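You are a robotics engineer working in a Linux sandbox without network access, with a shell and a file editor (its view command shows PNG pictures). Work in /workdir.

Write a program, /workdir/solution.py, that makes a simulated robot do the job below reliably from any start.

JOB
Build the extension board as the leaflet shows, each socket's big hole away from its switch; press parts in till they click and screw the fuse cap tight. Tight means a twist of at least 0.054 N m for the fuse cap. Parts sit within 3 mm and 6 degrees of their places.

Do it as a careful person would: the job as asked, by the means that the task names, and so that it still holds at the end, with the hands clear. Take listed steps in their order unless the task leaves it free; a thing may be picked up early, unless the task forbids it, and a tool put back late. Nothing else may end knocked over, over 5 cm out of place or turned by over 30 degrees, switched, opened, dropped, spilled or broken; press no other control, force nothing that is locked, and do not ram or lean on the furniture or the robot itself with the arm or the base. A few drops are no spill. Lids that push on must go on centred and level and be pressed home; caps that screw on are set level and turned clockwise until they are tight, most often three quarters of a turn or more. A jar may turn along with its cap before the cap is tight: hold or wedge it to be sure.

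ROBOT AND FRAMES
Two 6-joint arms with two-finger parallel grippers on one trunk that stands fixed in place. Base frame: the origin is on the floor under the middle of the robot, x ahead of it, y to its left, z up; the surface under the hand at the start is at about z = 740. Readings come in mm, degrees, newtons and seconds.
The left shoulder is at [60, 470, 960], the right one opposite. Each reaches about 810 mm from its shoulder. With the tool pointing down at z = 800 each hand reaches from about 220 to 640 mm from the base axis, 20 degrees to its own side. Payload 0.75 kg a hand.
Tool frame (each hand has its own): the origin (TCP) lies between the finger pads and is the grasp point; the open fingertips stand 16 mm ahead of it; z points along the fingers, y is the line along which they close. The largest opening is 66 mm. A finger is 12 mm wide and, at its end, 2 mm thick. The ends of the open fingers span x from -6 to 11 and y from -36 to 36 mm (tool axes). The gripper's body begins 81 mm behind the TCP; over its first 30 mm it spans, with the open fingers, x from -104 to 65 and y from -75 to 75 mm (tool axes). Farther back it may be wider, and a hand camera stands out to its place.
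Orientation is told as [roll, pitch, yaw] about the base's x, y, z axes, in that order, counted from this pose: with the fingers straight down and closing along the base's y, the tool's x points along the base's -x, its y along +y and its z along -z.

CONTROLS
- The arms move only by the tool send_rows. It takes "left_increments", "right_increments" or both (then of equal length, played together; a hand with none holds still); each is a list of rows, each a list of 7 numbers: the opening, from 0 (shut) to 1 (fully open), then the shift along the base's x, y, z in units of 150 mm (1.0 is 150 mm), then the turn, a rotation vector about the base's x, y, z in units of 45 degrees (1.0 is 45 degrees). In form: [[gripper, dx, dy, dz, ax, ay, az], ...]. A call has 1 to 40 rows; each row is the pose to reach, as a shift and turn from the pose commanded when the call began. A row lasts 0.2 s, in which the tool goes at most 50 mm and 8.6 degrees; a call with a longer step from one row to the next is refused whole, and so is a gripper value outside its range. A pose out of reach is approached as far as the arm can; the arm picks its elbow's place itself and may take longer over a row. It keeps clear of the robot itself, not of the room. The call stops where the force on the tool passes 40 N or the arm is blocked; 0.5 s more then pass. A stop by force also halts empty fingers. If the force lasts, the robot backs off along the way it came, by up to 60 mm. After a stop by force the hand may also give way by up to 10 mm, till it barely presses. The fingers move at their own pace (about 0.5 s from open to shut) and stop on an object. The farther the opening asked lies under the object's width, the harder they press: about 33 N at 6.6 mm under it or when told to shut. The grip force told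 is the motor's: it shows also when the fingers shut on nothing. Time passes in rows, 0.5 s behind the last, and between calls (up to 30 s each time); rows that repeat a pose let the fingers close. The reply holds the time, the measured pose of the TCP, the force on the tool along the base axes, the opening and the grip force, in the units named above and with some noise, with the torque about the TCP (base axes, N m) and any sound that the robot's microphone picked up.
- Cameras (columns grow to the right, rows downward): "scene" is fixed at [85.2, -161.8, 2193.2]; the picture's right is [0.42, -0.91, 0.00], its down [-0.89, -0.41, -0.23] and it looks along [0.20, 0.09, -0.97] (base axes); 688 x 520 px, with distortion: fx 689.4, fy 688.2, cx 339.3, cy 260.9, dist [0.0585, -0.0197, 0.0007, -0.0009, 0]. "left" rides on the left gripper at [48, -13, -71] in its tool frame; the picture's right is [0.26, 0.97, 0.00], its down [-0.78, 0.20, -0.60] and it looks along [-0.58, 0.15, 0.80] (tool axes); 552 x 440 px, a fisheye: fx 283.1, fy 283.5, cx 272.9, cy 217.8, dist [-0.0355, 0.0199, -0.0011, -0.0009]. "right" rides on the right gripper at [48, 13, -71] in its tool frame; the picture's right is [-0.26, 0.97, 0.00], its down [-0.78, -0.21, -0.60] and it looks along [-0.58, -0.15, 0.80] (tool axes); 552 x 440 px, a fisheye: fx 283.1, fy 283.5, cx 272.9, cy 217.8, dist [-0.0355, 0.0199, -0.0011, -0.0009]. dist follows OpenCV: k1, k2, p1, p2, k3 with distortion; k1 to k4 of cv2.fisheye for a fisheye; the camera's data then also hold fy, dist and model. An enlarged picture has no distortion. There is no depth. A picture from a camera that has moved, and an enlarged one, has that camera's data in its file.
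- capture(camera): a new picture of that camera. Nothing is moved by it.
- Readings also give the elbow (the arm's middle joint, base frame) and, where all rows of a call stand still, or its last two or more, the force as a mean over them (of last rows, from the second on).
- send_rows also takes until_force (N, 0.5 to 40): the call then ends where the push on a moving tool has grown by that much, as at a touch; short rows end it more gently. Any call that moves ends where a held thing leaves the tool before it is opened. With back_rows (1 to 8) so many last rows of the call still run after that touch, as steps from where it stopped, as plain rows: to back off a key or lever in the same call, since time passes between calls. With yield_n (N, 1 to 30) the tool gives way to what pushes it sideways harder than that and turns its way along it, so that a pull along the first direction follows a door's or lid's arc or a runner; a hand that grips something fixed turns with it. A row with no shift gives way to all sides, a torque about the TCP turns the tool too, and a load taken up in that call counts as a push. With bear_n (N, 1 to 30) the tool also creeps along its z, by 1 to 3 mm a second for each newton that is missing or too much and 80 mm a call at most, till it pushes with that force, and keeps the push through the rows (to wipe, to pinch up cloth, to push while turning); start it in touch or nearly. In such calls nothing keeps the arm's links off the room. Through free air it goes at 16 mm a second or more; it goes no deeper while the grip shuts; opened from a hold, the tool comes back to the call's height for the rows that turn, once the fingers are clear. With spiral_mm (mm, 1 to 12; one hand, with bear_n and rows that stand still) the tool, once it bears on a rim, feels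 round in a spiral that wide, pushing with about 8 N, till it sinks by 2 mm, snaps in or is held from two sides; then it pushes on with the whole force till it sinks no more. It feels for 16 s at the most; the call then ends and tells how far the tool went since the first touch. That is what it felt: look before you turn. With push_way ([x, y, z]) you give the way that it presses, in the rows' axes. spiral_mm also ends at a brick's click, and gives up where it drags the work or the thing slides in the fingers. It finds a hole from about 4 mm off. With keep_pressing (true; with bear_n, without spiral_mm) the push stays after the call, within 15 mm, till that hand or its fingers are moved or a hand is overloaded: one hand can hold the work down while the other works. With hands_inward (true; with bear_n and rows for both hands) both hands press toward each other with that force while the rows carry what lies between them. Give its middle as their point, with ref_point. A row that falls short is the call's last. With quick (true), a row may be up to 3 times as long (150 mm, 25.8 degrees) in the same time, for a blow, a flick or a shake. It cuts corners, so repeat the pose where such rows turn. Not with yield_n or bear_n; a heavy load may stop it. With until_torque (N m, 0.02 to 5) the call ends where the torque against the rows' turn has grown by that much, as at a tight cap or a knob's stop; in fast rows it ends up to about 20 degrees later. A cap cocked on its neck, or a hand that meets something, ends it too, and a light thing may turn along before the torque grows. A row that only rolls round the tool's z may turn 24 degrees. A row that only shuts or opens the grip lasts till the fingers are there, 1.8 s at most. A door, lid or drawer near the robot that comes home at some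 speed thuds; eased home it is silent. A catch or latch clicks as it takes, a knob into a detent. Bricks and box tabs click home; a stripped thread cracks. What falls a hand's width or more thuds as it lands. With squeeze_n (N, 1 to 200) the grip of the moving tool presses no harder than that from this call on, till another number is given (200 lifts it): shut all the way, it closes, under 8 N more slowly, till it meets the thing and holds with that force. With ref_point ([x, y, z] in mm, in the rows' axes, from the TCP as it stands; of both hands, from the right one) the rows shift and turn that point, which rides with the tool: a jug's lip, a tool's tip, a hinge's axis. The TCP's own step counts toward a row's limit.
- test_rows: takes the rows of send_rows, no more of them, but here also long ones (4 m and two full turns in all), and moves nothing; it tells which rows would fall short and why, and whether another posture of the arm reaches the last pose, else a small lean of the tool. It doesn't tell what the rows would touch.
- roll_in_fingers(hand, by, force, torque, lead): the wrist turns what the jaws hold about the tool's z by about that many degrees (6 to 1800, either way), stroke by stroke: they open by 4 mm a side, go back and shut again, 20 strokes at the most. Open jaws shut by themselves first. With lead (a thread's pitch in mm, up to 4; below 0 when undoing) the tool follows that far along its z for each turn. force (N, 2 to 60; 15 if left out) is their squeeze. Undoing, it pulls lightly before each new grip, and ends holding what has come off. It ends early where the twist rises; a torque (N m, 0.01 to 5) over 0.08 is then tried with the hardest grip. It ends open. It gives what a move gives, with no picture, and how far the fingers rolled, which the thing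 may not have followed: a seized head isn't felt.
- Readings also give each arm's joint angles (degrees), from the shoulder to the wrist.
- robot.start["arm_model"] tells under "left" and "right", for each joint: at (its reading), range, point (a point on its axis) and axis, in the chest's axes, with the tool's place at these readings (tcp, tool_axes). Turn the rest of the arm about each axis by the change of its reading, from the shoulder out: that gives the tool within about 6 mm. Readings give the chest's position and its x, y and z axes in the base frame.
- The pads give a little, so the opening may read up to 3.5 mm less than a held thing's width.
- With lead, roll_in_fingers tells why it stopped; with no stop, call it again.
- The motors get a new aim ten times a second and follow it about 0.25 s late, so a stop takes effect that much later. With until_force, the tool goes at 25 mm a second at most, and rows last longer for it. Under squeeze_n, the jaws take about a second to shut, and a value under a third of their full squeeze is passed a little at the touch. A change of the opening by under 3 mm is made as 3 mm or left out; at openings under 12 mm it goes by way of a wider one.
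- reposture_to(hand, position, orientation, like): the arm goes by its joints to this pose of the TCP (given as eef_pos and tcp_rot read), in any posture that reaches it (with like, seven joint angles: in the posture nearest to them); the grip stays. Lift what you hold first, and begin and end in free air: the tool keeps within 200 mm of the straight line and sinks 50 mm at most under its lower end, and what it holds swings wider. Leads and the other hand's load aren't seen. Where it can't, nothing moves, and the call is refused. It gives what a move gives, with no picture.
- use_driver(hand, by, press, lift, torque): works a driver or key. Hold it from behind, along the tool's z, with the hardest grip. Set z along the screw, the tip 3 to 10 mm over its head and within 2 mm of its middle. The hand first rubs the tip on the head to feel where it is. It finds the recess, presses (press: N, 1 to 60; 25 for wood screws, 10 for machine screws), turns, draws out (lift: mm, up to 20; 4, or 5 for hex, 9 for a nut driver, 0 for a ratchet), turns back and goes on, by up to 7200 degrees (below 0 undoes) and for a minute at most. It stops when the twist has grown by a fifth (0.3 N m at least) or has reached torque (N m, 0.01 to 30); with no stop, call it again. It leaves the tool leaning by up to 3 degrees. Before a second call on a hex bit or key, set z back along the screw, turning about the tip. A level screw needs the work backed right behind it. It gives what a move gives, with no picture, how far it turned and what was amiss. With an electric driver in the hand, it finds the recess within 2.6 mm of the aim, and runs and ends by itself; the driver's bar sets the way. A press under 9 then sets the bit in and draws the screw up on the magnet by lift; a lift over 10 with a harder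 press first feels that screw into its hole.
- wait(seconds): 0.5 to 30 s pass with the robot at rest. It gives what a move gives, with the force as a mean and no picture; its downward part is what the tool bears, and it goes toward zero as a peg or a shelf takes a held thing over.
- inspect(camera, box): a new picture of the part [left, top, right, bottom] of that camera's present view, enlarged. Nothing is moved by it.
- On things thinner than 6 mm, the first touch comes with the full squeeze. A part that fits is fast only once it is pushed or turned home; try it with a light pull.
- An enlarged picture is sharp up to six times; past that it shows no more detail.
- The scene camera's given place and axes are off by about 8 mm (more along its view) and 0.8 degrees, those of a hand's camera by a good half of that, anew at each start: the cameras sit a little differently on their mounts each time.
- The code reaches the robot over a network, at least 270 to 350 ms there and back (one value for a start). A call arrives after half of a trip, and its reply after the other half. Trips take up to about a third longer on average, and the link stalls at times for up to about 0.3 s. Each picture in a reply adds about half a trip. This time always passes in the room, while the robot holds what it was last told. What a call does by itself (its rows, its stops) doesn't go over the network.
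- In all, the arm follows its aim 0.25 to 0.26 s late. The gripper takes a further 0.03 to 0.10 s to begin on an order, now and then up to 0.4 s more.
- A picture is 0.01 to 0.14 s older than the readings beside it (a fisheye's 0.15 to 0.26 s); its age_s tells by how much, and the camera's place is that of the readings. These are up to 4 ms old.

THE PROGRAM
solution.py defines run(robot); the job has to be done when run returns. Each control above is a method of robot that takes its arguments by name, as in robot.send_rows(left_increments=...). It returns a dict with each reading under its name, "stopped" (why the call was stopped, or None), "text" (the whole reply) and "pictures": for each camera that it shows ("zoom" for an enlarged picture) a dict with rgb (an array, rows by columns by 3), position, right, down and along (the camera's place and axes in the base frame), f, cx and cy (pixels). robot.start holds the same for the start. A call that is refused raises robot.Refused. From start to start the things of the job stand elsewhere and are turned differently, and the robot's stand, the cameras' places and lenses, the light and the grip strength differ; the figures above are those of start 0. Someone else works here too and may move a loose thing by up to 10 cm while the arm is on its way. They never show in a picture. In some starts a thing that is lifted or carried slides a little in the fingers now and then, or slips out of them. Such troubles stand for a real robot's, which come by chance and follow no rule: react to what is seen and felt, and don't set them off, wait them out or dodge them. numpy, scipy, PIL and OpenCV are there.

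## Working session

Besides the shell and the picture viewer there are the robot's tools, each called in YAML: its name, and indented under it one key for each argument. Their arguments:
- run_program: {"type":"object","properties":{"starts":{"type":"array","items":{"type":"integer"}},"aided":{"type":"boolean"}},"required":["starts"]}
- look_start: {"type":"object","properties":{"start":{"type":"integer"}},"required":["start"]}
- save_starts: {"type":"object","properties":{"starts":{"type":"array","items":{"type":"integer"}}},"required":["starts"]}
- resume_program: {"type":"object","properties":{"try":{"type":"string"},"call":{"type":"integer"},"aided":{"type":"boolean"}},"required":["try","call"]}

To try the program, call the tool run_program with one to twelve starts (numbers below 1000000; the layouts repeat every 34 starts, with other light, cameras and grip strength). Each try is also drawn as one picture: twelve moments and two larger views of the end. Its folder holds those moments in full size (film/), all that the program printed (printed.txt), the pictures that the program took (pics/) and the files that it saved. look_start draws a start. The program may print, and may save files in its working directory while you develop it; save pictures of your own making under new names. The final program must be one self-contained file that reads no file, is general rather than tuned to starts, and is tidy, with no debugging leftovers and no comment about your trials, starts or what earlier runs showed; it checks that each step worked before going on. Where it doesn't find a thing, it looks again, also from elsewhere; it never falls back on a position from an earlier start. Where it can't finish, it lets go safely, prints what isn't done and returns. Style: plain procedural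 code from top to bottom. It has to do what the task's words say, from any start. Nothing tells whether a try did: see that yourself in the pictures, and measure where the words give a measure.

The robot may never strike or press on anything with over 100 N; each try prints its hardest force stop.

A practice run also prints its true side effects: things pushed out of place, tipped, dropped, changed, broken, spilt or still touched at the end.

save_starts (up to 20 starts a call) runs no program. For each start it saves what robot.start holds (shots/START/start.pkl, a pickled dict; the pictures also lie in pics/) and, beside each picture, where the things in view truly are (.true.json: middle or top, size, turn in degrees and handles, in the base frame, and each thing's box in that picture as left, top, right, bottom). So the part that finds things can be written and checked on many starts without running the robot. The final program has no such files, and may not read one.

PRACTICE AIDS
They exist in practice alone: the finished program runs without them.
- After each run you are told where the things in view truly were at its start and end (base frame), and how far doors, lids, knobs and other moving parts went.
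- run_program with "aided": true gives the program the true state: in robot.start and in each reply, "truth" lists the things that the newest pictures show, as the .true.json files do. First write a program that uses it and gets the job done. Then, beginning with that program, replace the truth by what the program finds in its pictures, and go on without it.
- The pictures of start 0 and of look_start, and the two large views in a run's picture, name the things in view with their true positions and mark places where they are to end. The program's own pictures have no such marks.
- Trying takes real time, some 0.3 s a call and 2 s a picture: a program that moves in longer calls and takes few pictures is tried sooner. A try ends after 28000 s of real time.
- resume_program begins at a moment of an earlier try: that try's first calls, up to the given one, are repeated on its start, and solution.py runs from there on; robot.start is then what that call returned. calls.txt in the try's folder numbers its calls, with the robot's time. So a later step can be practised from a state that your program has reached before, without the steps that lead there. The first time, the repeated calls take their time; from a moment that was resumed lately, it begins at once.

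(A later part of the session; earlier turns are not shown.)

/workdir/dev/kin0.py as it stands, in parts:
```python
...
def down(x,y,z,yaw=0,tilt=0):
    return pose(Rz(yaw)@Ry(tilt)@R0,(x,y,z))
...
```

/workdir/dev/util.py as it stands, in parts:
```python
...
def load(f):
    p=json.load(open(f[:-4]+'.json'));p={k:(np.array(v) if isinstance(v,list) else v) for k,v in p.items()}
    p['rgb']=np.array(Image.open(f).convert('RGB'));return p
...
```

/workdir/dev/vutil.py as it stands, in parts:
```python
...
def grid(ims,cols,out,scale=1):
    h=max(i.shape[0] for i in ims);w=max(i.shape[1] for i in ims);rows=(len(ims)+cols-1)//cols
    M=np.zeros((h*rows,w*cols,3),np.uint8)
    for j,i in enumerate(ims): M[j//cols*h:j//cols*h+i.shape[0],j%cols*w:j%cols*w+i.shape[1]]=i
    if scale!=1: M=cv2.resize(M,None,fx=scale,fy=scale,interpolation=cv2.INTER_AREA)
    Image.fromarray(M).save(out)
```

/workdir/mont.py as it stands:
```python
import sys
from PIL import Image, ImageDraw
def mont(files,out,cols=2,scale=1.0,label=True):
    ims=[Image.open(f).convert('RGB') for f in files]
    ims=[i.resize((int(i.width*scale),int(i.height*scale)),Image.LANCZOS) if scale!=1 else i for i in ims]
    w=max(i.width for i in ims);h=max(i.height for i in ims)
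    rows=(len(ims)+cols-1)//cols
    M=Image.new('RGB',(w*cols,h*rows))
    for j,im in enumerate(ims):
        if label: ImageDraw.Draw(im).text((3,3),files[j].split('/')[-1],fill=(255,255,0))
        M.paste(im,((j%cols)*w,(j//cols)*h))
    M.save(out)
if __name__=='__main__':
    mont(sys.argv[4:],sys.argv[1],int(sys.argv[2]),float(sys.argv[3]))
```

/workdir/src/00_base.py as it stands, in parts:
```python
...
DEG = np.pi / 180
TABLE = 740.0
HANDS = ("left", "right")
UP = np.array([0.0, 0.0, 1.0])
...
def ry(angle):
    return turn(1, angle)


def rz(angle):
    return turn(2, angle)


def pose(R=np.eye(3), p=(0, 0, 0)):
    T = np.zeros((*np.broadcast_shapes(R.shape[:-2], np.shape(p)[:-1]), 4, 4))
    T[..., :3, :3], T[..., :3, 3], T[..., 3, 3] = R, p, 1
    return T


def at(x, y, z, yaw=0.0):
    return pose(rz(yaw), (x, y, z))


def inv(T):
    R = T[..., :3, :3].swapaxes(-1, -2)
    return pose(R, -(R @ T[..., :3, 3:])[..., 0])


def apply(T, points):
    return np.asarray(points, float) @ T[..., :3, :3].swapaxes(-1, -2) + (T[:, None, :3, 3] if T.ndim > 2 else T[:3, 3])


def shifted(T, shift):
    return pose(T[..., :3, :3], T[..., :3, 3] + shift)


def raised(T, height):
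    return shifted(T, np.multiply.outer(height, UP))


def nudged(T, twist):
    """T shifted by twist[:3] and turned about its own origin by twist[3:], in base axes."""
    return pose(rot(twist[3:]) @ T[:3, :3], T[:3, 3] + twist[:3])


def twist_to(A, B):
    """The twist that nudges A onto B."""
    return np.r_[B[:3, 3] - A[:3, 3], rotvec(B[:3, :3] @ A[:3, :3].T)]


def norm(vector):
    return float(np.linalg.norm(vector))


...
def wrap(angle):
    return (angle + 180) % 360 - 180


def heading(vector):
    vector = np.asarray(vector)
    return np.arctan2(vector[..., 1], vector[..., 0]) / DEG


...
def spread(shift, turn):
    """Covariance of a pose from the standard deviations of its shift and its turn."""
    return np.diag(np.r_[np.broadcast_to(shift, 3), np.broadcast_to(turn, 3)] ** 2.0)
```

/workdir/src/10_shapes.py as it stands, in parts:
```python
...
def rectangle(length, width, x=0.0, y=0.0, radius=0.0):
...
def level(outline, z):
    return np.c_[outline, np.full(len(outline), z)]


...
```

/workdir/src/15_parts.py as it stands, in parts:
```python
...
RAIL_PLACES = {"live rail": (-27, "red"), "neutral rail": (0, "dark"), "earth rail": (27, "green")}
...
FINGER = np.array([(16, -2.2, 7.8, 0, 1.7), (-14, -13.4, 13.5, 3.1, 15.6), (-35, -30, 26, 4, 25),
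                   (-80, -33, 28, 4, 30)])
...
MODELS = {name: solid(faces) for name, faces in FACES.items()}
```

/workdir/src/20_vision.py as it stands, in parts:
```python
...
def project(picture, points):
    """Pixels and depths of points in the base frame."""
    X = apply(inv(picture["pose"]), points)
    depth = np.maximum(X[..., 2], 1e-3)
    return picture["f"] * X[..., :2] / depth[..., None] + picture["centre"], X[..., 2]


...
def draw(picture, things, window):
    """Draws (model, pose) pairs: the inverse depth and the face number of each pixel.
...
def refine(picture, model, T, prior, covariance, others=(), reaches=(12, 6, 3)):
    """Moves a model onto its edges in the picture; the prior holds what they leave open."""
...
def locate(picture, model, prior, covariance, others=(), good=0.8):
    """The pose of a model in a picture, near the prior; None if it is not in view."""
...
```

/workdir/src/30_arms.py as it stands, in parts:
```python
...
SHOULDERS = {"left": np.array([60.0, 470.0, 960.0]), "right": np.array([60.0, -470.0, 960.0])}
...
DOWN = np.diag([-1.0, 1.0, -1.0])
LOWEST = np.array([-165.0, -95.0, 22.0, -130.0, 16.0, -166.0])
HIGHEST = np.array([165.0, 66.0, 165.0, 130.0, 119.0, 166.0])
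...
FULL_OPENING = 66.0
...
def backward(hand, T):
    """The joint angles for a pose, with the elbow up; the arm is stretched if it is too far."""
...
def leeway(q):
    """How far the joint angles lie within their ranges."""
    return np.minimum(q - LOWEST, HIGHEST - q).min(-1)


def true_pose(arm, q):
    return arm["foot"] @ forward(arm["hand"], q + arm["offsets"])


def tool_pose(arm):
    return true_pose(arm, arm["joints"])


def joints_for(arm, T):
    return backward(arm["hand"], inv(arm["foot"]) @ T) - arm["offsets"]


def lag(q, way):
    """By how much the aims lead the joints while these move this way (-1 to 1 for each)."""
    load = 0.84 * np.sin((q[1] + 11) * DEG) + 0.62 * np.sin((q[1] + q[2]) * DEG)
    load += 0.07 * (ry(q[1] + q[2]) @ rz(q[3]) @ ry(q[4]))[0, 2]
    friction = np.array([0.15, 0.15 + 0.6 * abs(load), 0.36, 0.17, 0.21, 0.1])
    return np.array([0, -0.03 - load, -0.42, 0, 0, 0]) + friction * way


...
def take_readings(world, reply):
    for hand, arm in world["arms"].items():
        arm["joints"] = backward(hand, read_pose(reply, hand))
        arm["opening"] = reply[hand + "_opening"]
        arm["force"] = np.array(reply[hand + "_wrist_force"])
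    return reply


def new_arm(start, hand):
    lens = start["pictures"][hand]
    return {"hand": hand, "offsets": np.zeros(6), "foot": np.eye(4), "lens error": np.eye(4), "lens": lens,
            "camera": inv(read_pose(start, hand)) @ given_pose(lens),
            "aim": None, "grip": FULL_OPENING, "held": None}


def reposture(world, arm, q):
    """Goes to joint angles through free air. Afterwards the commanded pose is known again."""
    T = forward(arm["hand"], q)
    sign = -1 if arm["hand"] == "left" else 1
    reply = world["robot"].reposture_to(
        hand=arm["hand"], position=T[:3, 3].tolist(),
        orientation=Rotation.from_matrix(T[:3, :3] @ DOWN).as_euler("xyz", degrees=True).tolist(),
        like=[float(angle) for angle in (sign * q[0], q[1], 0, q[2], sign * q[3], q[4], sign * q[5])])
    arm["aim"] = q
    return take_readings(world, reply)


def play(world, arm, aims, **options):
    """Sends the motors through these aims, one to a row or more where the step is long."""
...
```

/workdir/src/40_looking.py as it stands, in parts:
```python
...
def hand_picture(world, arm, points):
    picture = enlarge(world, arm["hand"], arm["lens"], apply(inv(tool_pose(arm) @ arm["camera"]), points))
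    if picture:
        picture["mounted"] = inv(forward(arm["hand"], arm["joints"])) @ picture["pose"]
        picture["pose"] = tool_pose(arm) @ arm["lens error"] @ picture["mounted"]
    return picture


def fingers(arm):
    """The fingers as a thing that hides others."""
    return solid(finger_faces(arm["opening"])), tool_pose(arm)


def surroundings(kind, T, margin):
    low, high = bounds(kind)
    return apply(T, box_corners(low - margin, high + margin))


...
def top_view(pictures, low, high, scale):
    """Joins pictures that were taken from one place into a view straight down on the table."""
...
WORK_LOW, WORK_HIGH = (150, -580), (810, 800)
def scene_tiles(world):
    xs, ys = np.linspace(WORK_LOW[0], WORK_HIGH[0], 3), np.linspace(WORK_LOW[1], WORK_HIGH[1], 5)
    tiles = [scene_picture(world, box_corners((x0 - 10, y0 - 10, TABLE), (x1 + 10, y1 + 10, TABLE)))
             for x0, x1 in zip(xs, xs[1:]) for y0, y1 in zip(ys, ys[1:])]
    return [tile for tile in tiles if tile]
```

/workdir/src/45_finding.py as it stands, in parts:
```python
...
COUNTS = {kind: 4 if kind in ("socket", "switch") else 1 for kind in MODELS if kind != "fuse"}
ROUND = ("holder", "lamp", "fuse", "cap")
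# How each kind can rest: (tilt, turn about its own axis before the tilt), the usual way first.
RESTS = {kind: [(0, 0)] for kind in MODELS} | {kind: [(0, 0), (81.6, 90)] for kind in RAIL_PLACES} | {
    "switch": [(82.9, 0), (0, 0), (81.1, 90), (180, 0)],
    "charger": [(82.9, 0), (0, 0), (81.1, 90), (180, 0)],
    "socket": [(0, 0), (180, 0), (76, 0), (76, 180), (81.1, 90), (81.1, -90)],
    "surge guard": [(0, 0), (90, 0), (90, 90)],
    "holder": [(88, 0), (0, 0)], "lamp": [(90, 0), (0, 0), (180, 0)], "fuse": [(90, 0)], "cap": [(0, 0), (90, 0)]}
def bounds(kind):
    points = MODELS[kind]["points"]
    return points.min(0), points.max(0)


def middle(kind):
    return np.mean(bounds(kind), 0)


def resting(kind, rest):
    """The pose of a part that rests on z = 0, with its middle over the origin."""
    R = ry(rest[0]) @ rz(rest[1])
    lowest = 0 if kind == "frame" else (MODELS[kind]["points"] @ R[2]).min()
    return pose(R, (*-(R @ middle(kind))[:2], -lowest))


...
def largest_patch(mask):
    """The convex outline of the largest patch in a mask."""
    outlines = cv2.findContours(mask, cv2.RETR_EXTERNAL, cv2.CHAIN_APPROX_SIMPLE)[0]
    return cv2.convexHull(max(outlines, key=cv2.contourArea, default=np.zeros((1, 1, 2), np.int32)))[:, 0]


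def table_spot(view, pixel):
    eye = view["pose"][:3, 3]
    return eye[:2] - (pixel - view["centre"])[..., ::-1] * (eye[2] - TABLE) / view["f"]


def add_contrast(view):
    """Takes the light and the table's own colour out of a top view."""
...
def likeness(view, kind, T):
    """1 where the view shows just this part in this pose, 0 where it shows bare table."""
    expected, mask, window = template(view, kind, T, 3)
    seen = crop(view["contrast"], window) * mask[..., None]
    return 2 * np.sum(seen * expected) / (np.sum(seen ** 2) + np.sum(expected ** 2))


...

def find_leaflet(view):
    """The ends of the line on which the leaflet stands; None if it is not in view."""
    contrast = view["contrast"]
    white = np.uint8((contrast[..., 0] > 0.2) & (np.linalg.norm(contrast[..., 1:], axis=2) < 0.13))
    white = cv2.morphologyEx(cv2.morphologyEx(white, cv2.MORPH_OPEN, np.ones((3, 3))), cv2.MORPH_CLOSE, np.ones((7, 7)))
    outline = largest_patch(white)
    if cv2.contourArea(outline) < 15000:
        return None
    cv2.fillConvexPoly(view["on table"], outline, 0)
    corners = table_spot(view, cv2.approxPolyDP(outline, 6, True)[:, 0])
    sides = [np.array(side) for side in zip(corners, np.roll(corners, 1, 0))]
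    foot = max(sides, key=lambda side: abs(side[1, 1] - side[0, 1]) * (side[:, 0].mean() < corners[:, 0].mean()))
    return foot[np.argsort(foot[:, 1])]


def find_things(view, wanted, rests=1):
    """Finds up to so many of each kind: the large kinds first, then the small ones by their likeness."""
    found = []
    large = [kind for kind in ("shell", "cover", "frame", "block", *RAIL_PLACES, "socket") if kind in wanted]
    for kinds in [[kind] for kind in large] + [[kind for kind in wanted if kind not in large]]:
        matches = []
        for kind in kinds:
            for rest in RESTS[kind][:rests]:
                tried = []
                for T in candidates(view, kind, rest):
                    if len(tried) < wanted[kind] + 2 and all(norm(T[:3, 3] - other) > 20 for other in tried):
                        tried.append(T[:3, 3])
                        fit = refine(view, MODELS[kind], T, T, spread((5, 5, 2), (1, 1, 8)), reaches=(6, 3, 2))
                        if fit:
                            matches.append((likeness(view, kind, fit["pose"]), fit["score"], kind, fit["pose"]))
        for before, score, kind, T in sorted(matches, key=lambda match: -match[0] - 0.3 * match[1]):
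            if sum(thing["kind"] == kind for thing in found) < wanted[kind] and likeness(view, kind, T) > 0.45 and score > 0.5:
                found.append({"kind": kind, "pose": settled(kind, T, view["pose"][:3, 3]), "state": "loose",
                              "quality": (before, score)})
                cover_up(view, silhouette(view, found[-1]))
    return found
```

```bash
cd /workdir && python3 - <<'EOF'
s=open('src/45_finding.py').read()
a=s.index('def find_leaflet');b=s.index('def find_things')
s=s[:a]+'''def find_leaflet(view):
    """The middle of the leaflet's foot, with x pointing behind it, and the length seen of that foot."""
    contrast = view["contrast"]
    white = np.uint8((contrast[..., 0] > 0.2) & (np.linalg.norm(contrast[..., 1:], axis=2) < 0.13))
    white = cv2.morphologyEx(white, cv2.MORPH_OPEN, np.ones((3, 3)))
    large = cv2.morphologyEx(cv2.morphologyEx(white, cv2.MORPH_CLOSE, np.ones((9, 9))), cv2.MORPH_OPEN, np.ones((1, 75)))
    outline = largest_patch(large)
    if cv2.contourArea(outline) < 15000:
        return None
    sheet = cv2.fillConvexPoly(np.zeros_like(white), outline, 1)
    view["on table"][sheet > 0] = 0
    white &= cv2.dilate(sheet, np.ones((15, 75)))
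    columns = np.flatnonzero(white.any(0))
    rim = table_spot(view, np.c_[columns, len(white) - 1 - white[::-1, columns].argmax(0)])
    lines = []
    for yaw in np.arange(-25, 25, 0.5):
        x, y = (rim @ rz(yaw)[:2, :2]).T
        on_line = np.abs(x - x[::5, None]) < 2
        best = on_line[on_line.sum(1).argmax()]
        lines.append((best.sum(), yaw, x[best].mean(), *np.percentile(y[best], (1, 99))))
    _, yaw, x, low, high = max(lines)
    return at(0, 0, TABLE, yaw) @ at(x, (low + high) / 2, 0), high - low


'''+s[b:]
open('src/45_finding.py','w').write(s)
EOF
cat > src/50_clearance.py <<'EOF'
# ---------------------------------------------------------------- keeping clear of things
# The room is a map of heights with cells of 1 mm. What clears it stays clear when raised.

MAP_LOW, MAP_SIZE = np.array([100, -720]), np.array([820, 1600])
MARGINS = (2, 5, 10)
OVERHEAD = {"f": 1e6, "centre": np.zeros(2),
            "pose": pose(np.array([[0, 1, 0], [1, 0, 0], [0, 0, -1.0]]), (*MAP_LOW, TABLE + 1e6))}


def frame_points(x0, x1, y0, y1, z, spacing):
    """Points along the sides of a level rectangle."""
    corners = level(rectangle(x1 - x0, y1 - y0, (x0 + x1) / 2, (y0 + y1) / 2), z)
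    return np.vstack([np.linspace(a, b, int(norm(b - a) / spacing) + 1, endpoint=False)
                      for a, b in zip(corners, np.roll(corners, 1, 0))])


def finger_points(heights, spacing):
    """Points on both fingers when they are shut."""
    half = np.vstack([frame_points(*(np.interp(-z, -FINGER[:, 0], FINGER[:, k]) for k in (1, 2, 3, 4)), z, spacing)
                      for z in heights]) + (0, 0.01, 0)
    return np.vstack([half, half * (1, -1, 1)])


TIP_POINTS = finger_points((16, 12, 8, 3, -3, -9, -14), 7)
ROOT_POINTS = finger_points((-24, -35, -50, -65), 20)
BODY_POINTS = np.vstack([frame_points(*section, 18) for section in (
    (-35, 30, -75, 75, -81), (-35, 30, -75, 75, -115), (30, 66, -34, 34, -70), (30, 66, -34, 34, -97),
    (-104, -70, -23, 23, -88), (-117, -70, -23, 23, -108), (-110, -60, -23, 23, -135),
    (-40, 40, -40, 40, -160), (-40, 40, -45, 45, -210))])


def opened(points, opening):
    return points + np.sign(points[:, 1:2]) * (0, opening / 2, 0)


def room_heights(world):
    """The table, the robot's stand, the wall and the leaflet."""
    x, y = np.ogrid[:MAP_SIZE[0], :MAP_SIZE[1]]
    x, y = x + MAP_LOW[0], y + MAP_LOW[1]
    heights = np.full(MAP_SIZE, TABLE, np.float32)
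    stand = np.mean([apply(arm["foot"], SHOULDERS[hand]) for hand, arm in world["arms"].items()], 0)
    heights[(x < stand[0] + 118) & (np.abs(y - stand[1]) < 620)] = 842
    heights[np.hypot(x - stand[0], np.abs(y - stand[1]) - 470) < 115] = 940
    foot, length = world["leaflet"]
    behind, along = ((x - foot[0, 3]) * foot[0, k] + (y - foot[1, 3]) * foot[1, k] for k in (0, 1))
    sheet = (behind > -6) & (np.abs(along) < 440 - min(length, 430) / 2)
    heights[sheet] = TABLE + np.minimum((behind[sheet] + 10) / np.tan(27 * DEG), 280)
    heights[:, y[0] > world["wall"]] = 2000
    return heights


def relief(world, without=()):
    """The heights of the room and its things, grown sideways by each of the margins."""
    things = [(MODELS[thing["kind"]], thing["pose"]) for thing in world["things"]
              if thing["pose"] is not None and not any(thing is other for other in without)]
    nearness = draw(OVERHEAD, things, (0, 0, *MAP_SIZE[::-1]))[0].astype(float)
    heights = np.maximum(world["room"], TABLE + 1e6 - 1 / np.maximum(nearness, 1e-9)).astype(np.float32)
    maps = []
    for step in np.diff((0, *MARGINS)):
        heights = cv2.dilate(heights, cv2.getStructuringElement(cv2.MORPH_ELLIPSE, (2 * int(step) + 1,) * 2))
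        maps.append(heights)
    return maps


def clearances(maps, poses, points):
    """For each map and each pose, how high the lowest of these points stays above the map."""
    gaps = np.zeros((len(maps), len(poses)), np.float32)
    points = points.T.astype(np.float32)
    for first in range(0, len(poses), 2000):
        T = poses[first:first + 2000].astype(np.float32)
        x, y, z = (T[:, k, :3] @ points + T[:, k, 3:] for k in range(3))
        cells = (np.clip((x + np.float32(0.5 - MAP_LOW[0])).astype(np.int32), 0, MAP_SIZE[0] - 1) * MAP_SIZE[1]
                 + np.clip((y + np.float32(0.5 - MAP_LOW[1])).astype(np.int32), 0, MAP_SIZE[1] - 1))
        for k, heights in enumerate(maps):
            gaps[k, first:first + 2000] = (z - heights.take(cells)).min(1)
    return gaps


def hand_points(arm):
    """Points on the whole hand and on what it holds."""
    points = [opened(TIP_POINTS, arm["opening"]), opened(ROOT_POINTS, arm["opening"]), BODY_POINTS]
    if arm["held"]:
        low, high = bounds(arm["held"]["kind"])
        points += [apply(arm["in hand"], frame_points(low[0], high[0], low[1], high[1], z, 12))
                   for z in (low[2], high[2])]
    return np.vstack(points)


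EOF
cat > src/55_moving.py <<'EOF'
# ---------------------------------------------------------------- moving

PARKED = {hand: backward(hand, pose(rz(-side * 97) @ DOWN, (30, side * 235, 1010)))
          for hand, side in zip(HANDS, (1, -1))}


def follow(world, arm, path, extra=0.0, **options):
    """Takes the joints through a path, leading each by its friction; extra is added to the aims."""
    if arm.pop("lost", False):
        reposture(world, arm, arm["joints"] + lag(arm["joints"], 0))
        arm["target"], arm["way"] = arm["joints"], np.zeros(6)
    aims = []
    for q in path:
        arm["way"] = np.clip(arm["way"] + (q - arm["target"]) / 0.1, -1, 1)
        arm["target"] = q
        aims.append(q + lag(q, arm["way"]) + arm["bias"])
    return play(world, arm, np.array(aims) + extra, **options)


def resample(arm, corners, step, ease=0):
    """Joint angles along a path with corners, about so many mm apart, the first and last steps shorter."""
    lengths = [0]
    for a, b in zip(corners, corners[1:]):
        tips = apply(true_pose(arm, np.linspace(a, b, 9)), np.zeros((1, 3)))[:, 0]
        turned = max(norm(twist_to(true_pose(arm, a), true_pose(arm, b))[3:]), 0.7 * np.abs(b - a).max())
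        lengths.append(lengths[-1] + max(np.linalg.norm(np.diff(tips, axis=0), axis=1).sum(), 6 * turned, 0.01))
    count = int(np.ceil(lengths[-1] / step)) + ease
    speeds = np.minimum(np.minimum(np.arange(count) + 1, count - np.arange(count)), ease + 1)
    stations = np.cumsum(speeds) / speeds.sum() * lengths[-1]
    return np.stack([np.interp(stations, lengths, column) for column in np.array(corners).T], 1)


def drawn_in(arm, q, up, inward):
    T = shifted(true_pose(arm, q), UP * up - rz(q[0])[:, 0] * inward)
    wanted = joints_for(arm, T)
    wanted[3:] = q[3:] + np.clip(wrap(wanted[3:] - q[3:]), -20, 20)
    return np.clip(wanted, LOWEST + 2, HIGHEST - 2)


def travel(world, arm, goal):
    """Goes to joint angles by the lowest way round that keeps well clear of everything."""
    maps, points, start = relief(world, [arm["held"]]), hand_points(arm), arm["target"]
    routes = []
    for up, inward in ((0, 0), (30, 0), (70, 20), (120, 50), (90, 120), (170, 140), (150, 230)):
        corners = [start, drawn_in(arm, start, up, inward), drawn_in(arm, goal, up, inward), goal]
        if inward > 40:
            corners[1:-1] = [drawn_in(arm, start, 40, 10), *corners[1:-1], drawn_in(arm, goal, 40, 10)]
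        gaps = clearances(maps, true_pose(arm, resample(arm, corners, 8)), points)
        routes.append((np.sum(gaps[2] < 20) + 20 * np.sum(gaps[1] < 8), len(routes), corners))
        if routes[-1][0] == 0:
            break
    arm["bias"] = np.zeros(6)
    return follow(world, arm, resample(arm, min(routes)[2], 40, ease=2))


def straight(arm, T, step):
    """Joint angles along the straight line to a pose, with short steps at both ends."""
    start = true_pose(arm, arm["target"])
    twist = twist_to(start, T)
    count = int(np.ceil(max(norm(twist[:3]), 6 * norm(twist[3:])) / step)) + 2
    shares = (1 - np.cos(np.arange(1, count + 1) / count * np.pi)) / 2
    return joints_for(arm, np.array([nudged(start, twist * share) for share in shares]))


def glide(world, arm, T, step=10.0, **options):
    return follow(world, arm, straight(arm, T, step), **options)


def miss(arm, T, points):
    """How far these points of the tool lie to the side of where they would be at T."""
    return np.linalg.norm((apply(tool_pose(arm), points) - apply(T, points))[:, :2], axis=1).max()


def arrive(world, arm, T, points, tolerance):
    """Comes down onto a pose, each joint moving as it will in the descent, and learns what is amiss."""
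    q = joints_for(arm, T)
    rise = joints_for(arm, raised(T, 8)) - q
    rise = np.where(rise < 0, -1, 1) * np.maximum(np.abs(rise), 0.4)
    for _ in range(5):
        follow(world, arm, q + rise * np.array([1, 1, 1, 0.75, 0.5, 0.3, 0.15, 0.05, 0])[:, None])
        if miss(arm, T, points) < tolerance and abs(tool_pose(arm)[2, 3] - T[2, 3]) < 2 * tolerance:
            return True
        arm["bias"] = arm["bias"] + np.clip(0.8 * (q - arm["joints"]), -1, 1)
        tolerance *= 1.15
    return False


def set_grip(world, arm, opening, **options):
    arm["grip"] = float(np.clip(opening, 0, FULL_OPENING))
    return follow(world, arm, [arm["target"]] * 3, **options)


def make_way(world, arm):
    """Parks the other arm."""
    for other in world["arms"].values():
        if other is not arm and norm(other["target"] - PARKED[other["hand"]]) > 10:
            travel(world, other, PARKED[other["hand"]])


ATTITUDES = np.array([rz(way) @ ry(tilt) @ rz(roll - way) @ DOWN for tilt in (0, 15, 30, 45, 60)
                      for way in range(0, 360 if tilt else 1, 20) for roll in range(0, 360, 20)])


def viewpoints(arm, maps, target, distance):
    """Joint angles from which the hand's camera sees a point past the fingers, and each view's slant."""
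    eye = arm["camera"][:3, 3]
    sight = (np.array([0, 0, 90]) - eye) / norm((0, 0, 90) - eye)
    poses = pose(ATTITUDES, target - ATTITUDES @ (eye + sight * distance))
    q = joints_for(arm, poses)
    fine = np.flatnonzero(leeway(q) > 4)
    fine = fine[clearances(maps[2:], poses[fine], hand_points(arm))[0] > 25]
    return q[fine], np.arccos(-(ATTITUDES[fine] @ sight)[:, 2]) / DEG


EOF
cat > src/60_calibrating.py <<'EOF'
# ---------------------------------------------------------------- calibrating the arms on the shell
# An arm's errors: six joint offsets, the shift and tilt of its foot, the shift and turn of its camera.

ERROR_SIZES = np.array([2.5, 1.5, 1.5, 4, 4, 4, 20, 20, 6, 0.4, 0.4, 4, 4, 4, 0.5, 0.5, 0.5])


def with_errors(arm, errors):
    shoulder, eye = pose(p=SHOULDERS[arm["hand"]]), pose(p=arm["camera"][:3, 3])
    return {"offsets": errors[:6], "foot": nudged(shoulder, np.r_[errors[6:11], 0]) @ inv(shoulder),
            "lens error": nudged(eye, errors[11:]) @ inv(eye)}


def seen_at(arm, errors, view):
    """Where a view puts the shell if the arm has these errors."""
    trial = {**arm, **with_errors(arm, errors)}
    return true_pose(trial, view["joints"]) @ trial["lens error"] @ view["shell"]


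def sensitivity(arm, errors, view):
    T = seen_at(arm, errors, view)
    return np.array([twist_to(T, seen_at(arm, errors + step, view)) for step in np.eye(17) * 0.01]).T / 0.01


def fit_errors(arm, errors, views, shell):
    """The errors that best explain the views, their covariance and each view's misfit."""
    for _ in range(4):
        information, pull, misfits = np.diag(ERROR_SIZES ** -2), -errors / ERROR_SIZES ** 2, []
        for view in views:
            J, residual = sensitivity(arm, errors, view), twist_to(seen_at(arm, errors, view), shell)
            weight = np.linalg.inv(4 * view["covariance"] + spread(0.4, 0.08))
            misfits.append(residual @ weight @ residual)
            weight /= 1 + misfits[-1] / 20 * (len(views) > 4)
            information += J.T @ weight @ J
            pull += J.T @ weight @ residual
        errors = errors + np.linalg.solve(information, pull)
    return errors, np.linalg.inv(information), np.array(misfits)


def calibrate(world, arm):
    """Looks at the shell in many postures; True if the views agree."""
    shell, maps = world["board"]["pose"], relief(world)
    make_way(world, arm)
    choices = []
    for x, distance in ((-50, 200), (50, 200), (0, 280), (0, 400)):
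        q, slant = viewpoints(arm, maps, apply(shell, (x, 0, 20)), distance)
        choices += list(q[(slant < 55) & (np.abs(q[:, 5]) < 130) & (np.abs(q[:, 3]) < 90)])
    choices = np.array(choices)
    errors, covariance, views, misfits = np.zeros(17), np.diag(ERROR_SIZES ** 2), [], []
    novelty = -np.abs(choices - np.median(choices, 0)).sum(1)
    for attempt in range(18):
        travel(world, arm, choices[novelty.argmax()])
        apart = np.linalg.norm((choices - choices[novelty.argmax()]) * (3, 3, 2, 1, 1.5, 0.6), axis=1)
        novelty = np.minimum(novelty, apart) if attempt else apart
        picture = hand_picture(world, arm, surroundings("shell", shell, 12 if len(views) > 3 else 40))
        view = {"joints": arm["joints"], "shell": picture["mounted"] @ inv(picture["pose"]) @ shell}
        J = sensitivity(arm, errors, view)
        fit = locate(picture, MODELS["shell"], shell, J @ covariance @ J.T + spread(2, 0.5), [fingers(arm)])
        if fit and fit["score"] > 0.55:
            fit = refine(picture, MODELS["shell"], fit["pose"], fit["pose"], spread(20, 5), [fingers(arm)], (3, 2))
            view.update(shell=picture["mounted"] @ inv(picture["pose"]) @ fit["pose"], covariance=fit["covariance"])
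            views.append(view)
            errors, covariance, misfits = fit_errors(arm, errors, views, shell)
            arm.update(with_errors(arm, errors))
            trace("view", arm["hand"], arm["joints"].round(), round(fit["score"], 2), misfits.round(), picture=picture, fits=[fit])
        if np.sum(np.less(misfits, 30)) >= 11:
            trace("errors", errors, np.sqrt(np.diag(covariance)))
            return True
    return False


EOF
cat > src/65_planning.py <<'EOF'
# ---------------------------------------------------------------- choosing grasps
# A part that no hand can take straight to its place is put down on the way, once or twice.

HOVER = 50.0
# Ways to hold each kind: the turn of the closing line from the part's y, the width, the point between
# the pads, the lowest height that a fingertip may have on the part, the most tilt, and a cost.
GRIPS = {
    **{name: [(0, 8.3, (x, 0, 11), 4.5, 45, abs(x) / 25) for x in (0, -26, 26, -52, 52)] for name in RAIL_PLACES},
    "surge guard": [(0, 40, (0, 0, 11), 7.5, 110, 0), (90, 24, (0, 0, 11), 7.5, 110, 0)],
    "frame": [(0, 59.5, (-4, -26.25, 8), 3, 35, 0), (0, 20.5, (-4, -6.75, 8), 3, 15, 1)]
    + [(90, 15, (x, 16, 8), 3, 35, 3) for x in (-30, 22)],
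    "charger": [(0, 45, (0, 0, 23), 17.5, 180, 0), (90, 22, (0, 0, 23), 17.5, 180, 0.5)],
    "socket": [(0, 45, (0, 0, 23), 17.5, 180, 0), (90, 44, (0, 0, 23), 17.5, 180, 0)],
    "switch": [(0, 30, (0, 0, 23), 17.5, 180, 0), (90, 22, (0, 0, 23), 17.5, 180, 0)],
    "holder": [(0, 20, (0, 0, 23), 17.5, 120, 0)],
    "lamp": [(0, 14, (0, 0, 24), 17.5, 120, 0)],
    "cover": [(0, 56.8, (-4, -27.6, 7), 3, 35, 0), (0, 15.1, (-4, -6.75, 7), 3, 20, 1)]
    + [(90, 6.6, (x, 14, 7), 3, 35, 3) for x in (-30, 22)],
    "fuse": [(0, 6, (0, 0, 26), 18, 110, 0)],
    "cap": [(0, 23.5, (0, 0, 14), 6, 110, 0)],
}


def grasps_of(kind):
    """Poses of the tool in the part's frame, with each one's width and cost."""
    poses, widths, costs = [], [], []
    for line, width, point, lowest, most, cost in GRIPS[kind]:
        for tilt in np.arange(-most, most + 1, 5):
            for flip in (0, 180):
                R = rz(line) @ ry(tilt) @ rz(flip) @ DOWN
                T = pose(R, point - R @ (0 if kind == "cap" else 2.0, 0, 9))
                tips = apply(T, TIP_POINTS[TIP_POINTS[:, 2] > 7])
                poses.append(raised(T, max(lowest - tips[:, 2].min(), 0)) if abs(tilt) < 115 else T)
                widths.append(width)
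                costs.append(cost)
    return {"poses": np.array(poses), "widths": np.array(widths), "costs": np.array(costs)}


GRASPS = {kind: grasps_of(kind) for kind in GRIPS}


def equivalents(kind, T):
    """The poses of a part that can't be told from this one."""
    if kind in ROUND and abs(T[2, 2]) > 0.7:
        return T @ pose(rz(np.arange(0, 360, 15)))
    if kind in ROUND:
        return pose(rz(heading(T[:3, 2])) @ ry(np.arccos(T[2, 2]) / DEG), T[:3, 3])[None]
    return T @ pose(rz([0] if kind in ("socket", "frame", "cover") else [0, 180]))


def grasp_costs(arm, maps, kind, poses, spare, inserting=False):
    """The cost of each grasp on a part at each pose; infinite where the hand can't get there."""
    grasps = GRASPS[kind]
    tools = (poses[:, None] @ grasps["poses"]).reshape(-1, 4, 4)
    costs = np.full(len(tools), np.inf)
    index = np.flatnonzero(tools[:, 2, 2] < -np.cos(58 * DEG))
    q = joints_for(arm, tools[index])
    index, q = index[leeway(q) > 2], q[leeway(q) > 2]
    above = joints_for(arm, raised(tools[index], HOVER))
    room = np.minimum(leeway(q), leeway(above))
    fine = (room > 2) & (np.abs(above - q).max(1) < 30)
    index, q, room = index[fine], q[fine], room[fine]
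    tilt = np.arccos(np.minimum(-tools[index, 2, 2], 1)) / DEG
    costs[index] = (tilt / 35) ** 2 + np.maximum(1 - room / 12, 0) ** 2 * 3 + np.maximum(1 - q[:, 4] / 35, 0) * 4
    if inserting:
        eye = apply(tools[index], arm["camera"][None, :3, 3])[:, 0] - tools[index, :3, 3]
        costs[index] += np.maximum(0.65 - eye[:, 2] / np.linalg.norm(eye, axis=1), 0) * 12
    widths = np.resize(grasps["widths"], len(tools))
    for width in np.unique(widths):
        some, opening = index[widths[index] == width], min(width + 2 * spare, FULL_OPENING)
        tips = clearances(maps[:2], tools[some], opened(TIP_POINTS, opening))
        body = clearances(maps[1:], tools[some], np.vstack([opened(ROOT_POINTS, opening), BODY_POINTS]))
        costs[some] += np.where((tips[0] < 1) | (body[0] < 4), np.inf,
                                1.5 * (tips[1] < 1) + 3 * np.clip(1 - body[1] / 15, 0, 1))
    return costs.reshape(len(poses), -1)


def options(world, maps, kind, poses, spare, inserting=False):
    """For each of these poses, the cost of each grasp of each hand, and the equivalent pose that has it."""
    variants = [equivalents(kind, T) for T in poses]
    ends = np.cumsum([len(group) for group in variants])[:-1]
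    costs = np.hstack([grasp_costs(world["arms"][hand], maps, kind, np.vstack(variants), spare, inserting)
                       for hand in HANDS])
    groups = np.split(costs, ends)
    return (np.array([group.min(0) for group in groups]),
            [group[cost.argmin(0)] for group, cost in zip(variants, groups)])


def stopovers(world, maps, thing, count):
    """Free poses on the table at which a part could be put down."""
    kind, rng = thing["kind"], np.random.default_rng(world["moves"])
    rests = [(0, 0), (82.9, 0)] if kind in ("switch", "charger") else RESTS[kind][:1]
    spots = rng.uniform((230, -350, TABLE), (620, 480, TABLE), (40000, 3))
    spots[::2] = rng.uniform((230, -130, TABLE), (480, 130, TABLE), (20000, 3))
    poses = pose(rz(rng.uniform(0, 360, len(spots))), spots)
    poses = poses @ np.array([resting(kind, rest) for rest in rests])[rng.integers(len(rests), size=len(spots))]
    low, high = bounds(kind)
    body = np.array(np.meshgrid(*(np.linspace(a, b, int((b - a) / 16) + 2) for a, b in zip(low, high)))).reshape(3, -1).T
    blocked = np.where((maps[2] > TABLE + 1) | ~world["table"], 1e4, 0).astype(np.float32)
    poses = poses[clearances([blocked], poses, apply(np.eye(4), [middle(kind)]))[0] > 0]
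    return poses[clearances([blocked], poses, body)[0] > 0][:count]


def plan_move(world, thing, goal, upright=False):
    """The next move of a part on its way to the goal; None if there is no way."""
    kind, maps = thing["kind"], relief(world, [thing])
    grasps = GRASPS[kind]
    extra = np.tile(grasps["costs"], 2)
    (start,), (starts,) = options(world, maps, kind, [thing["pose"]], 5)
    (end,), (ends,) = options(world, maps, kind, [goal], 2.5, inserting=True)
    if upright:
        end = end + np.where(np.tile(grasps["poses"][:, 2, 2], 2) < -0.999, 0, np.inf)
    total, target, final = start + end + extra, ends, True
    if total.min() > 7:
        poses = stopovers(world, maps, thing, 150 if kind in ROUND else 400)
        costs, variants = options(world, maps, kind, poses, 5) if len(poses) else (np.zeros((0, len(end))), [])
        rest_of_way = (costs + end + extra).min(1)
        if len(poses) and (costs + start + rest_of_way[:, None]).min() > 8:
            onward = (costs + extra + rest_of_way[:, None]).min(0) + 4
            rest_of_way = np.minimum(rest_of_way, (costs + onward).min(1))
        detours = costs + start + extra + rest_of_way[:, None] + 4
        if len(poses) and detours.min() < total.min():
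            best = detours.min(1).argmin()
            total, target, final = detours[best], variants[best], False
    best = total.argmin()
    if not np.isfinite(total[best]):
        return None
    hand, number = divmod(best, len(grasps["poses"]))
    return {"arm": world["arms"][HANDS[hand]], "grasp": grasps["poses"][number], "width": grasps["widths"][number],
            "from": starts[best], "to": target[best], "final": final, "cost": total[best]}


EOF
cat > src/70_surveying.py <<'EOF'
# ---------------------------------------------------------------- the map of the table

def survey(world):
    """Maps the table with the scene camera while both arms are parked."""
    view = add_contrast(top_view(scene_tiles(world), WORK_LOW, WORK_HIGH, 1))
    return read_survey(world, view)


def read_survey(world, view):
    things = find_things(view, {"shell": 1})
    world["leaflet"] = find_leaflet(view)
    things += find_things(view, {kind: count for kind, count in COUNTS.items() if kind != "shell"})
    world["things"], world["board"] = things, things[0]
    pixels = np.stack(np.meshgrid(np.arange(MAP_SIZE[1]), np.arange(MAP_SIZE[0])), -1)
    spots = np.concatenate([pixels[..., ::-1] + MAP_LOW, np.full((*MAP_SIZE, 1), TABLE)], -1)
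    pixels = project(view, spots)[0].astype(np.float32)
    world["table"] = cv2.remap(cv2.erode(view["on table"], np.ones((31, 31))), pixels, None, cv2.INTER_NEAREST) > 0
    world["wall"] = max(max(surroundings(thing["kind"], thing["pose"], 0)[:, 1].max() for thing in things) + 30,
                        world["board"]["pose"][1, 3] + 530)
    world["room"] = room_heights(world)


EOF
python3 - <<'EOF'
s=open('/workdir/src/30_arms.py').read()
s=s.replace('''"aim": None, "grip": FULL_OPENING, "held": None}''','''"aim": None, "target": None, "way": np.zeros(6), "bias": np.zeros(6), "grip": FULL_OPENING, "held": None}''')
s=s.replace('''    arm["aim"] = q
    return take''','''    arm["aim"] = arm["target"] = q
    return take''')
open('/workdir/src/30_arms.py','w').write(s)
EOF
cat >> dev/vutil.py <<'EOF'
def trace(*a,**k): print(*a)
def fake_world(n):
    st=pickle.load(open(f'/workdir/shots/{n%34}/start.pkl','rb'))
    w={'arms':{h:new_arm(st,h) for h in HANDS},'moves':0};take_readings(w,st);return w
EOF
cat > dev/t8.py <<'EOF'
exec(open('dev/vutil.py').read())
ims=[]
for d in sys.argv[1:]:
    n=int(d.split('start')[1]);w=fake_world(n)
    v=add_contrast(top_view(pickle.load(open(d+'/tiles.pkl','rb')),WORK_LOW,WORK_HIGH,1))
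    t0=time.time();read_survey(w,v);F=w['things']
    print(d,'%.0fs'%(time.time()-t0),len(F),' '.join('%s:%d/%d'%(t['kind'][:4],t['quality'][0]*100,t['quality'][1]*100) for t in F),w['leaflet'][0][:2,3],w['leaflet'][1])
    pickle.dump(w,open(f'dev/world{n}.pkl','wb'))
    t0=time.time();m=relief(w);print('relief',time.time()-t0)
    im=np.dstack([np.clip((m[0]-740)*4,0,255)]*3).astype(np.uint8);im[...,1]|=(w['table']*60).astype(np.uint8)
    ims.append(im[::-1,::-1])
grid(ims,2,'v/a%s.png'%sys.argv[1][-1],.4)
EOF
python3 dev/t8.py runs/010_start{0,17} runs/011_start{1,4,8,9} & python3 dev/t8.py runs/011_start{11,14,24,25,31,32}; wait
```

```text
runs/010_start0 15s 20 shel:70/79 cove:93/95 fram:96/85 bloc:88/65 live:82/79 neut:89/87 eart:91/79 sock:90/93 sock:88/80 sock:82/87 sock:79/79 hold:95/85 swit:93/90 surg:91/97 lamp:92/91 swit:92/87 swit:92/83 cap:92/67 swit:88/76 char:78/55 [730.23  69.02] 408.9395085093867
relief 0.030885934829711914
runs/010_start17 33s 17 shel:68/73 cove:92/89 bloc:90/78 live:86/75 eart:84/86 sock:91/92 sock:91/87 sock:88/76 sock:84/81 char:96/94 surg:93/87 swit:94/79 swit:92/76 swit:90/81 cap:93/71 lamp:94/64 swit:90/70 [776.23 260.25] 413.824636077162
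relief 0.03999686241149902
runs/011_start1 20s 19 shel:64/79 cove:90/86 fram:95/74 live:84/85 neut:90/89 eart:88/87 sock:84/100 sock:85/90 sock:87/85 sock:84/78 cap:95/98 surg:91/98 hold:91/85 lamp:91/86 swit:92/79 swit:88/83 swit:85/88 swit:88/73 char:89/66 [758.15 190.91] 452.38305784933175
relief 0.03034806251525879Traceback (most recent call last):
  File "/workdir/dev/t8.py", line 6, in <module>
    t0=time.time();read_survey(w,v);F=w['things']
                   ~~~~~~~~~~~^^^^^
  File "/workdir/src/70_surveying.py", line 20, in read_survey
    world["room"] = room_heights(world)
                    ~~~~~~~~~~~~^^^^^^^
  File "/workdir/src/50_clearance.py", line 44, in room_heights
    foot, length = world["leaflet"]
    ^^^^^^^^^^^^
TypeError: cannot unpack non-iterable NoneType object
Traceback (most recent call last):
  File "/workdir/dev/t8.py", line 6, in <module>
    t0=time.time();read_survey(w,v);F=w['things']
                   ~~~~~~~~~~~^^^^^
  File "/workdir/src/70_surveying.py", line 20, in read_survey
    world["room"] = room_heights(world)
                    ~~~~~~~~~~~~^^^^^^^
  File "/workdir/src/50_clearance.py", line 44, in room_heights
    foot, length = world["leaflet"]
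    ^^^^^^^^^^^^
TypeError: cannot unpack non-iterable NoneType object
```

```bash
cd /workdir && cat > dev/t9.py <<'EOF'
exec(open('dev/vutil.py').read())
ims=[]
for d in sys.argv[1:]:
    v=add_contrast(top_view(pickle.load(open(d+'/tiles.pkl','rb')),WORK_LOW,WORK_HIGH,1))
    contrast=v['contrast']
    white = np.uint8((contrast[..., 0] > 0.2) & (np.linalg.norm(contrast[..., 1:], axis=2) < 0.13))
    im=v['rgb'].copy();im[white>0,2]=0
    ims.append(im[:,:])
grid(ims,3,'v/a.png',.36)
EOF
python3 dev/t9.py runs/010_start{0,17} runs/011_start{1,4,8,9,11,14,24,25,31,32}
```

```text
(no output)
```

View /workdir/v/a.png

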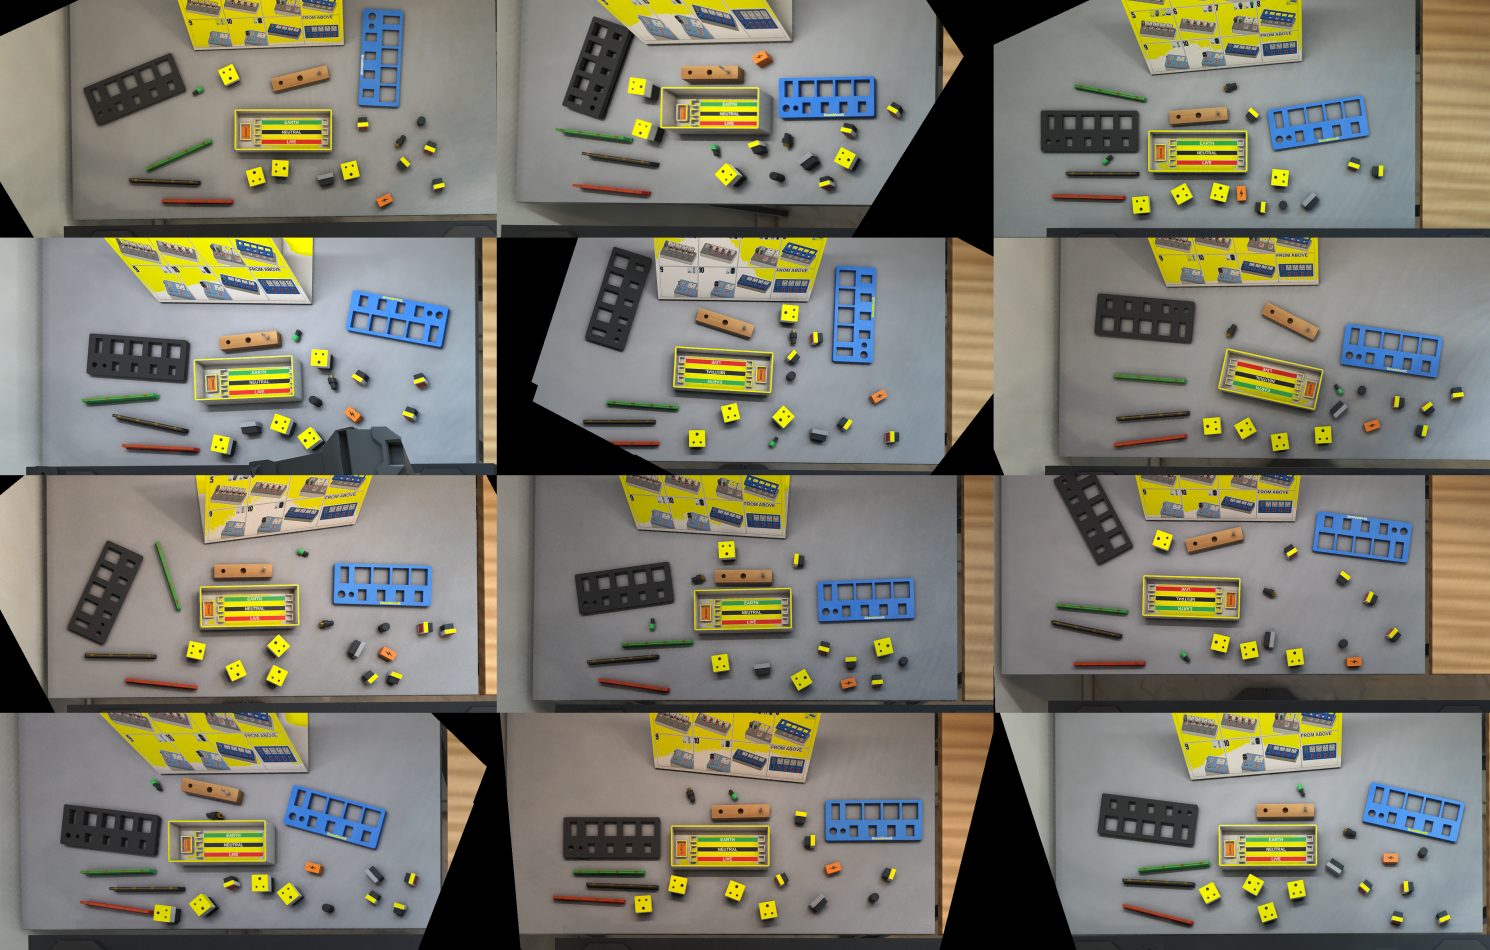

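```bash
cd /workdir && python3 - <<'EOF'
s=open('src/45_finding.py').read()
a=s.index('def find_leaflet');b=s.index('def find_things')
s=s[:a]+'''def find_leaflet(view):
    """The middle of the leaflet's foot, with x pointing behind it: the nearest long edge with light behind."""
    light = cv2.blur(view["contrast"][..., 0], (5, 1))
    edge = np.float32(np.roll(light, 2, 0) - np.roll(light, -2, 0) > 0.06)
    lines = []
    for yaw in np.arange(-20, 20, 0.5):
        x, y = np.mgrid[540:820, -500:800]
        spots = apply(at(0, 0, TABLE, yaw), np.stack([x, y, 0 * x], -1))
        cover = cv2.blur(cv2.remap(edge, project(view, spots)[0].astype(np.float32), None, cv2.INTER_NEAREST),
                         (LEAFLET_WIDTH, 1), borderType=cv2.BORDER_CONSTANT)
        lines += [(cover[k].max(), at(0, 0, TABLE, yaw) @ at(x[k, 0], y[0, cover[k].argmax()], 0))
                  for k in np.argsort(-cover.max(1))[:12]]
    best = max(cover for cover, _ in lines)
    foot = max(lines, key=lambda line: line[0] - 0.003 * line[1][0, 3])[1]
    outline = project(view, apply(foot, level(rectangle(400, LEAFLET_WIDTH, 205), 0)))[0]
    cv2.fillConvexPoly(view["on table"], np.rint(outline).astype(np.int32), 0)
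    return foot if best > 0.5 else None


'''+s[b:]
s=s.replace('''ROUND = (''','''LEAFLET_WIDTH = 430
ROUND = (''')
s=s.replace("likeness(view, kind, T) > 0.45 and score > 0.5:","likeness(view, kind, T) > 0.5:")
open('src/45_finding.py','w').write(s)
s=open('src/50_clearance.py').read()
s=s.replace('foot, length = world["leaflet"]','foot = world["leaflet"]').replace('440 - min(length, 430) / 2','LEAFLET_WIDTH / 2 + 15')
open('src/50_clearance.py','w').write(s)
s=open('src/70_surveying.py').read()
s=s.replace('''find_things(view, {"shell": 1})''','''find_things(view, {"shell": 1, "cover": 1, "frame": 1, "block": 1})''').replace('if kind != "shell"}','if kind not in ("shell", "cover", "frame", "block")}')
open('src/70_surveying.py','w').write(s)
EOF
sed -i "s/,w\['leaflet'\]\[0\]\[:2,3\],w\['leaflet'\]\[1\])/,w['leaflet'][:2,3])/; s/^    im=np.dstack.*/    im=wire(v,[(MODELS[t['kind']],t['pose']) for t in F],1);P=project(v,apply(w['leaflet'],[(0,-215,0),(0,215,0)]))[0].astype(int);cv2.line(im,P[0],P[1],(255,0,0),3)/; s/ims.append(im\[::-1,::-1\])/ims.append(im)/; s/;print('relief.*//" dev/t8.py
python3 dev/t8.py runs/010_start{0,17} runs/011_start{1,4,8,9} & python3 dev/t8.py runs/011_start{11,14,24,25,31,32}; wait; python3 mont.py v/a.png 2 0.68 v/a0.png v/a1.png
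```

```text
runs/010_start0 17s 20 shel:70/79 cove:93/95 fram:96/85 bloc:88/65 live:82/79 neut:89/87 eart:91/79 sock:90/93 sock:88/80 sock:82/87 sock:79/79 hold:95/85 swit:93/90 surg:91/97 lamp:92/91 swit:92/87 swit:92/83 cap:92/67 swit:88/76 char:81/46 [677.82  45.68]
runs/010_start17 33s 20 shel:68/73 cove:92/89 fram:93/49 bloc:90/78 live:86/75 neut:89/92 eart:84/86 sock:91/92 sock:91/87 sock:88/76 sock:84/81 char:96/94 surg:93/87 swit:94/79 swit:92/76 swit:90/81 cap:93/71 lamp:94/64 swit:90/70 hold:92/44 [694.01 177.14]
runs/011_start1 19s 20 shel:64/79 cove:90/86 fram:95/74 bloc:79/35 live:84/85 neut:90/89 eart:88/87 sock:84/100 sock:85/90 sock:87/85 sock:84/78 cap:95/98 surg:91/98 hold:91/85 lamp:91/86 swit:92/79 swit:88/83 swit:85/88 swit:88/73 char:89/66 [622.31 149.81]
runs/011_start4 22s 19 shel:74/79 cove:93/95 fram:95/77 bloc:91/94 live:87/88 neut:88/93 eart:90/80 sock:91/89 sock:90/87 sock:89/87 sock:87/93 char:95/94 surg:93/98 hold:94/95 cap:95/80 swit:93/82 swit:90/77 lamp:91/64 swit:81/20 [ 507.74 -379.94]
runs/011_start8 18s 19 shel:63/76 cove:92/91 fram:56/27 bloc:80/58 live:53/9 neut:55/45 sock:84/97 sock:81/100 sock:85/80 sock:86/73 hold:94/92 surg:91/96 lamp:92/83 swit:90/88 swit:90/89 swit:89/87 cap:94/66 swit:89/82 char:85/70 [635.5  137.93]
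runs/011_start9 23s 20 shel:73/77 cove:91/88 fram:96/81 bloc:88/63 live:90/87 neut:93/87 eart:89/83 sock:90/95 sock:86/99 sock:85/100 sock:88/75 surg:92/96 hold:95/86 lamp:91/96 cap:96/75 swit:90/92 swit:91/87 swit:91/84 char:93/72 swit:89/83 [676.27 104.82]
runs/011_start11 27s 20 shel:66/77 cove:90/81 fram:93/61 bloc:84/55 live:82/70 neut:89/93 eart:84/89 sock:83/79 sock:80/85 sock:83/69 sock:63/25 char:90/87 swit:90/86 swit:91/83 hold:92/77 swit:91/79 cap:93/72 surg:88/83 swit:90/76 lamp:87/72 [648.83  20.87]
runs/011_start14 26s 20 shel:69/78 cove:90/92 fram:95/81 bloc:83/57 live:87/79 neut:91/68 eart:81/81 sock:89/86 sock:82/93 sock:87/74 sock:86/73 lamp:93/91 swit:91/88 cap:93/67 swit:89/77 surg:89/75 char:90/67 hold:92/60 swit:88/71 swit:85/73 [647.22 196.86]
runs/011_start24 28s 20 shel:65/66 cove:91/79 fram:93/79 bloc:88/64 live:85/94 neut:88/93 eart:82/88 sock:84/100 sock:84/99 sock:82/97 sock:87/76 cap:96/81 hold:91/87 swit:93/80 surg:87/96 swit:91/80 swit:91/78 swit:90/81 lamp:87/76 char:88/44 [ 566.87 -298.31]
runs/011_start25 25s 20 shel:72/81 cove:93/86 fram:95/57 bloc:92/78 live:86/79 neut:93/80 eart:88/86 sock:90/90 sock:90/85 sock:90/76 sock:87/77 char:94/97 lamp:95/79 surg:93/82 swit:92/84 swit:91/82 swit:92/76 hold:92/72 swit:92/72 cap:93/65 [643.76 144.62]
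runs/011_start31 19s 20 shel:66/76 cove:89/85 fram:94/75 bloc:85/58 live:85/85 neut:87/80 eart:79/86 sock:85/85 sock:87/77 sock:87/73 sock:78/79 hold:95/91 lamp:92/82 surg:91/83 swit:92/78 swit:90/85 swit:90/84 swit:90/78 cap:93/66 char:89/71 [636.18 148.71]
runs/011_start32 22s 20 shel:67/82 cove:90/84 fram:95/73 bloc:87/57 live:85/87 neut:90/70 eart:87/80 sock:90/93 sock:85/81 sock:82/79 sock:82/73 lamp:94/81 swit:90/79 surg:87/87 cap:92/69 swit:87/83 swit:88/77 hold:92/60 swit:86/58 char:83/57 [ 444.35 -480.27]
```

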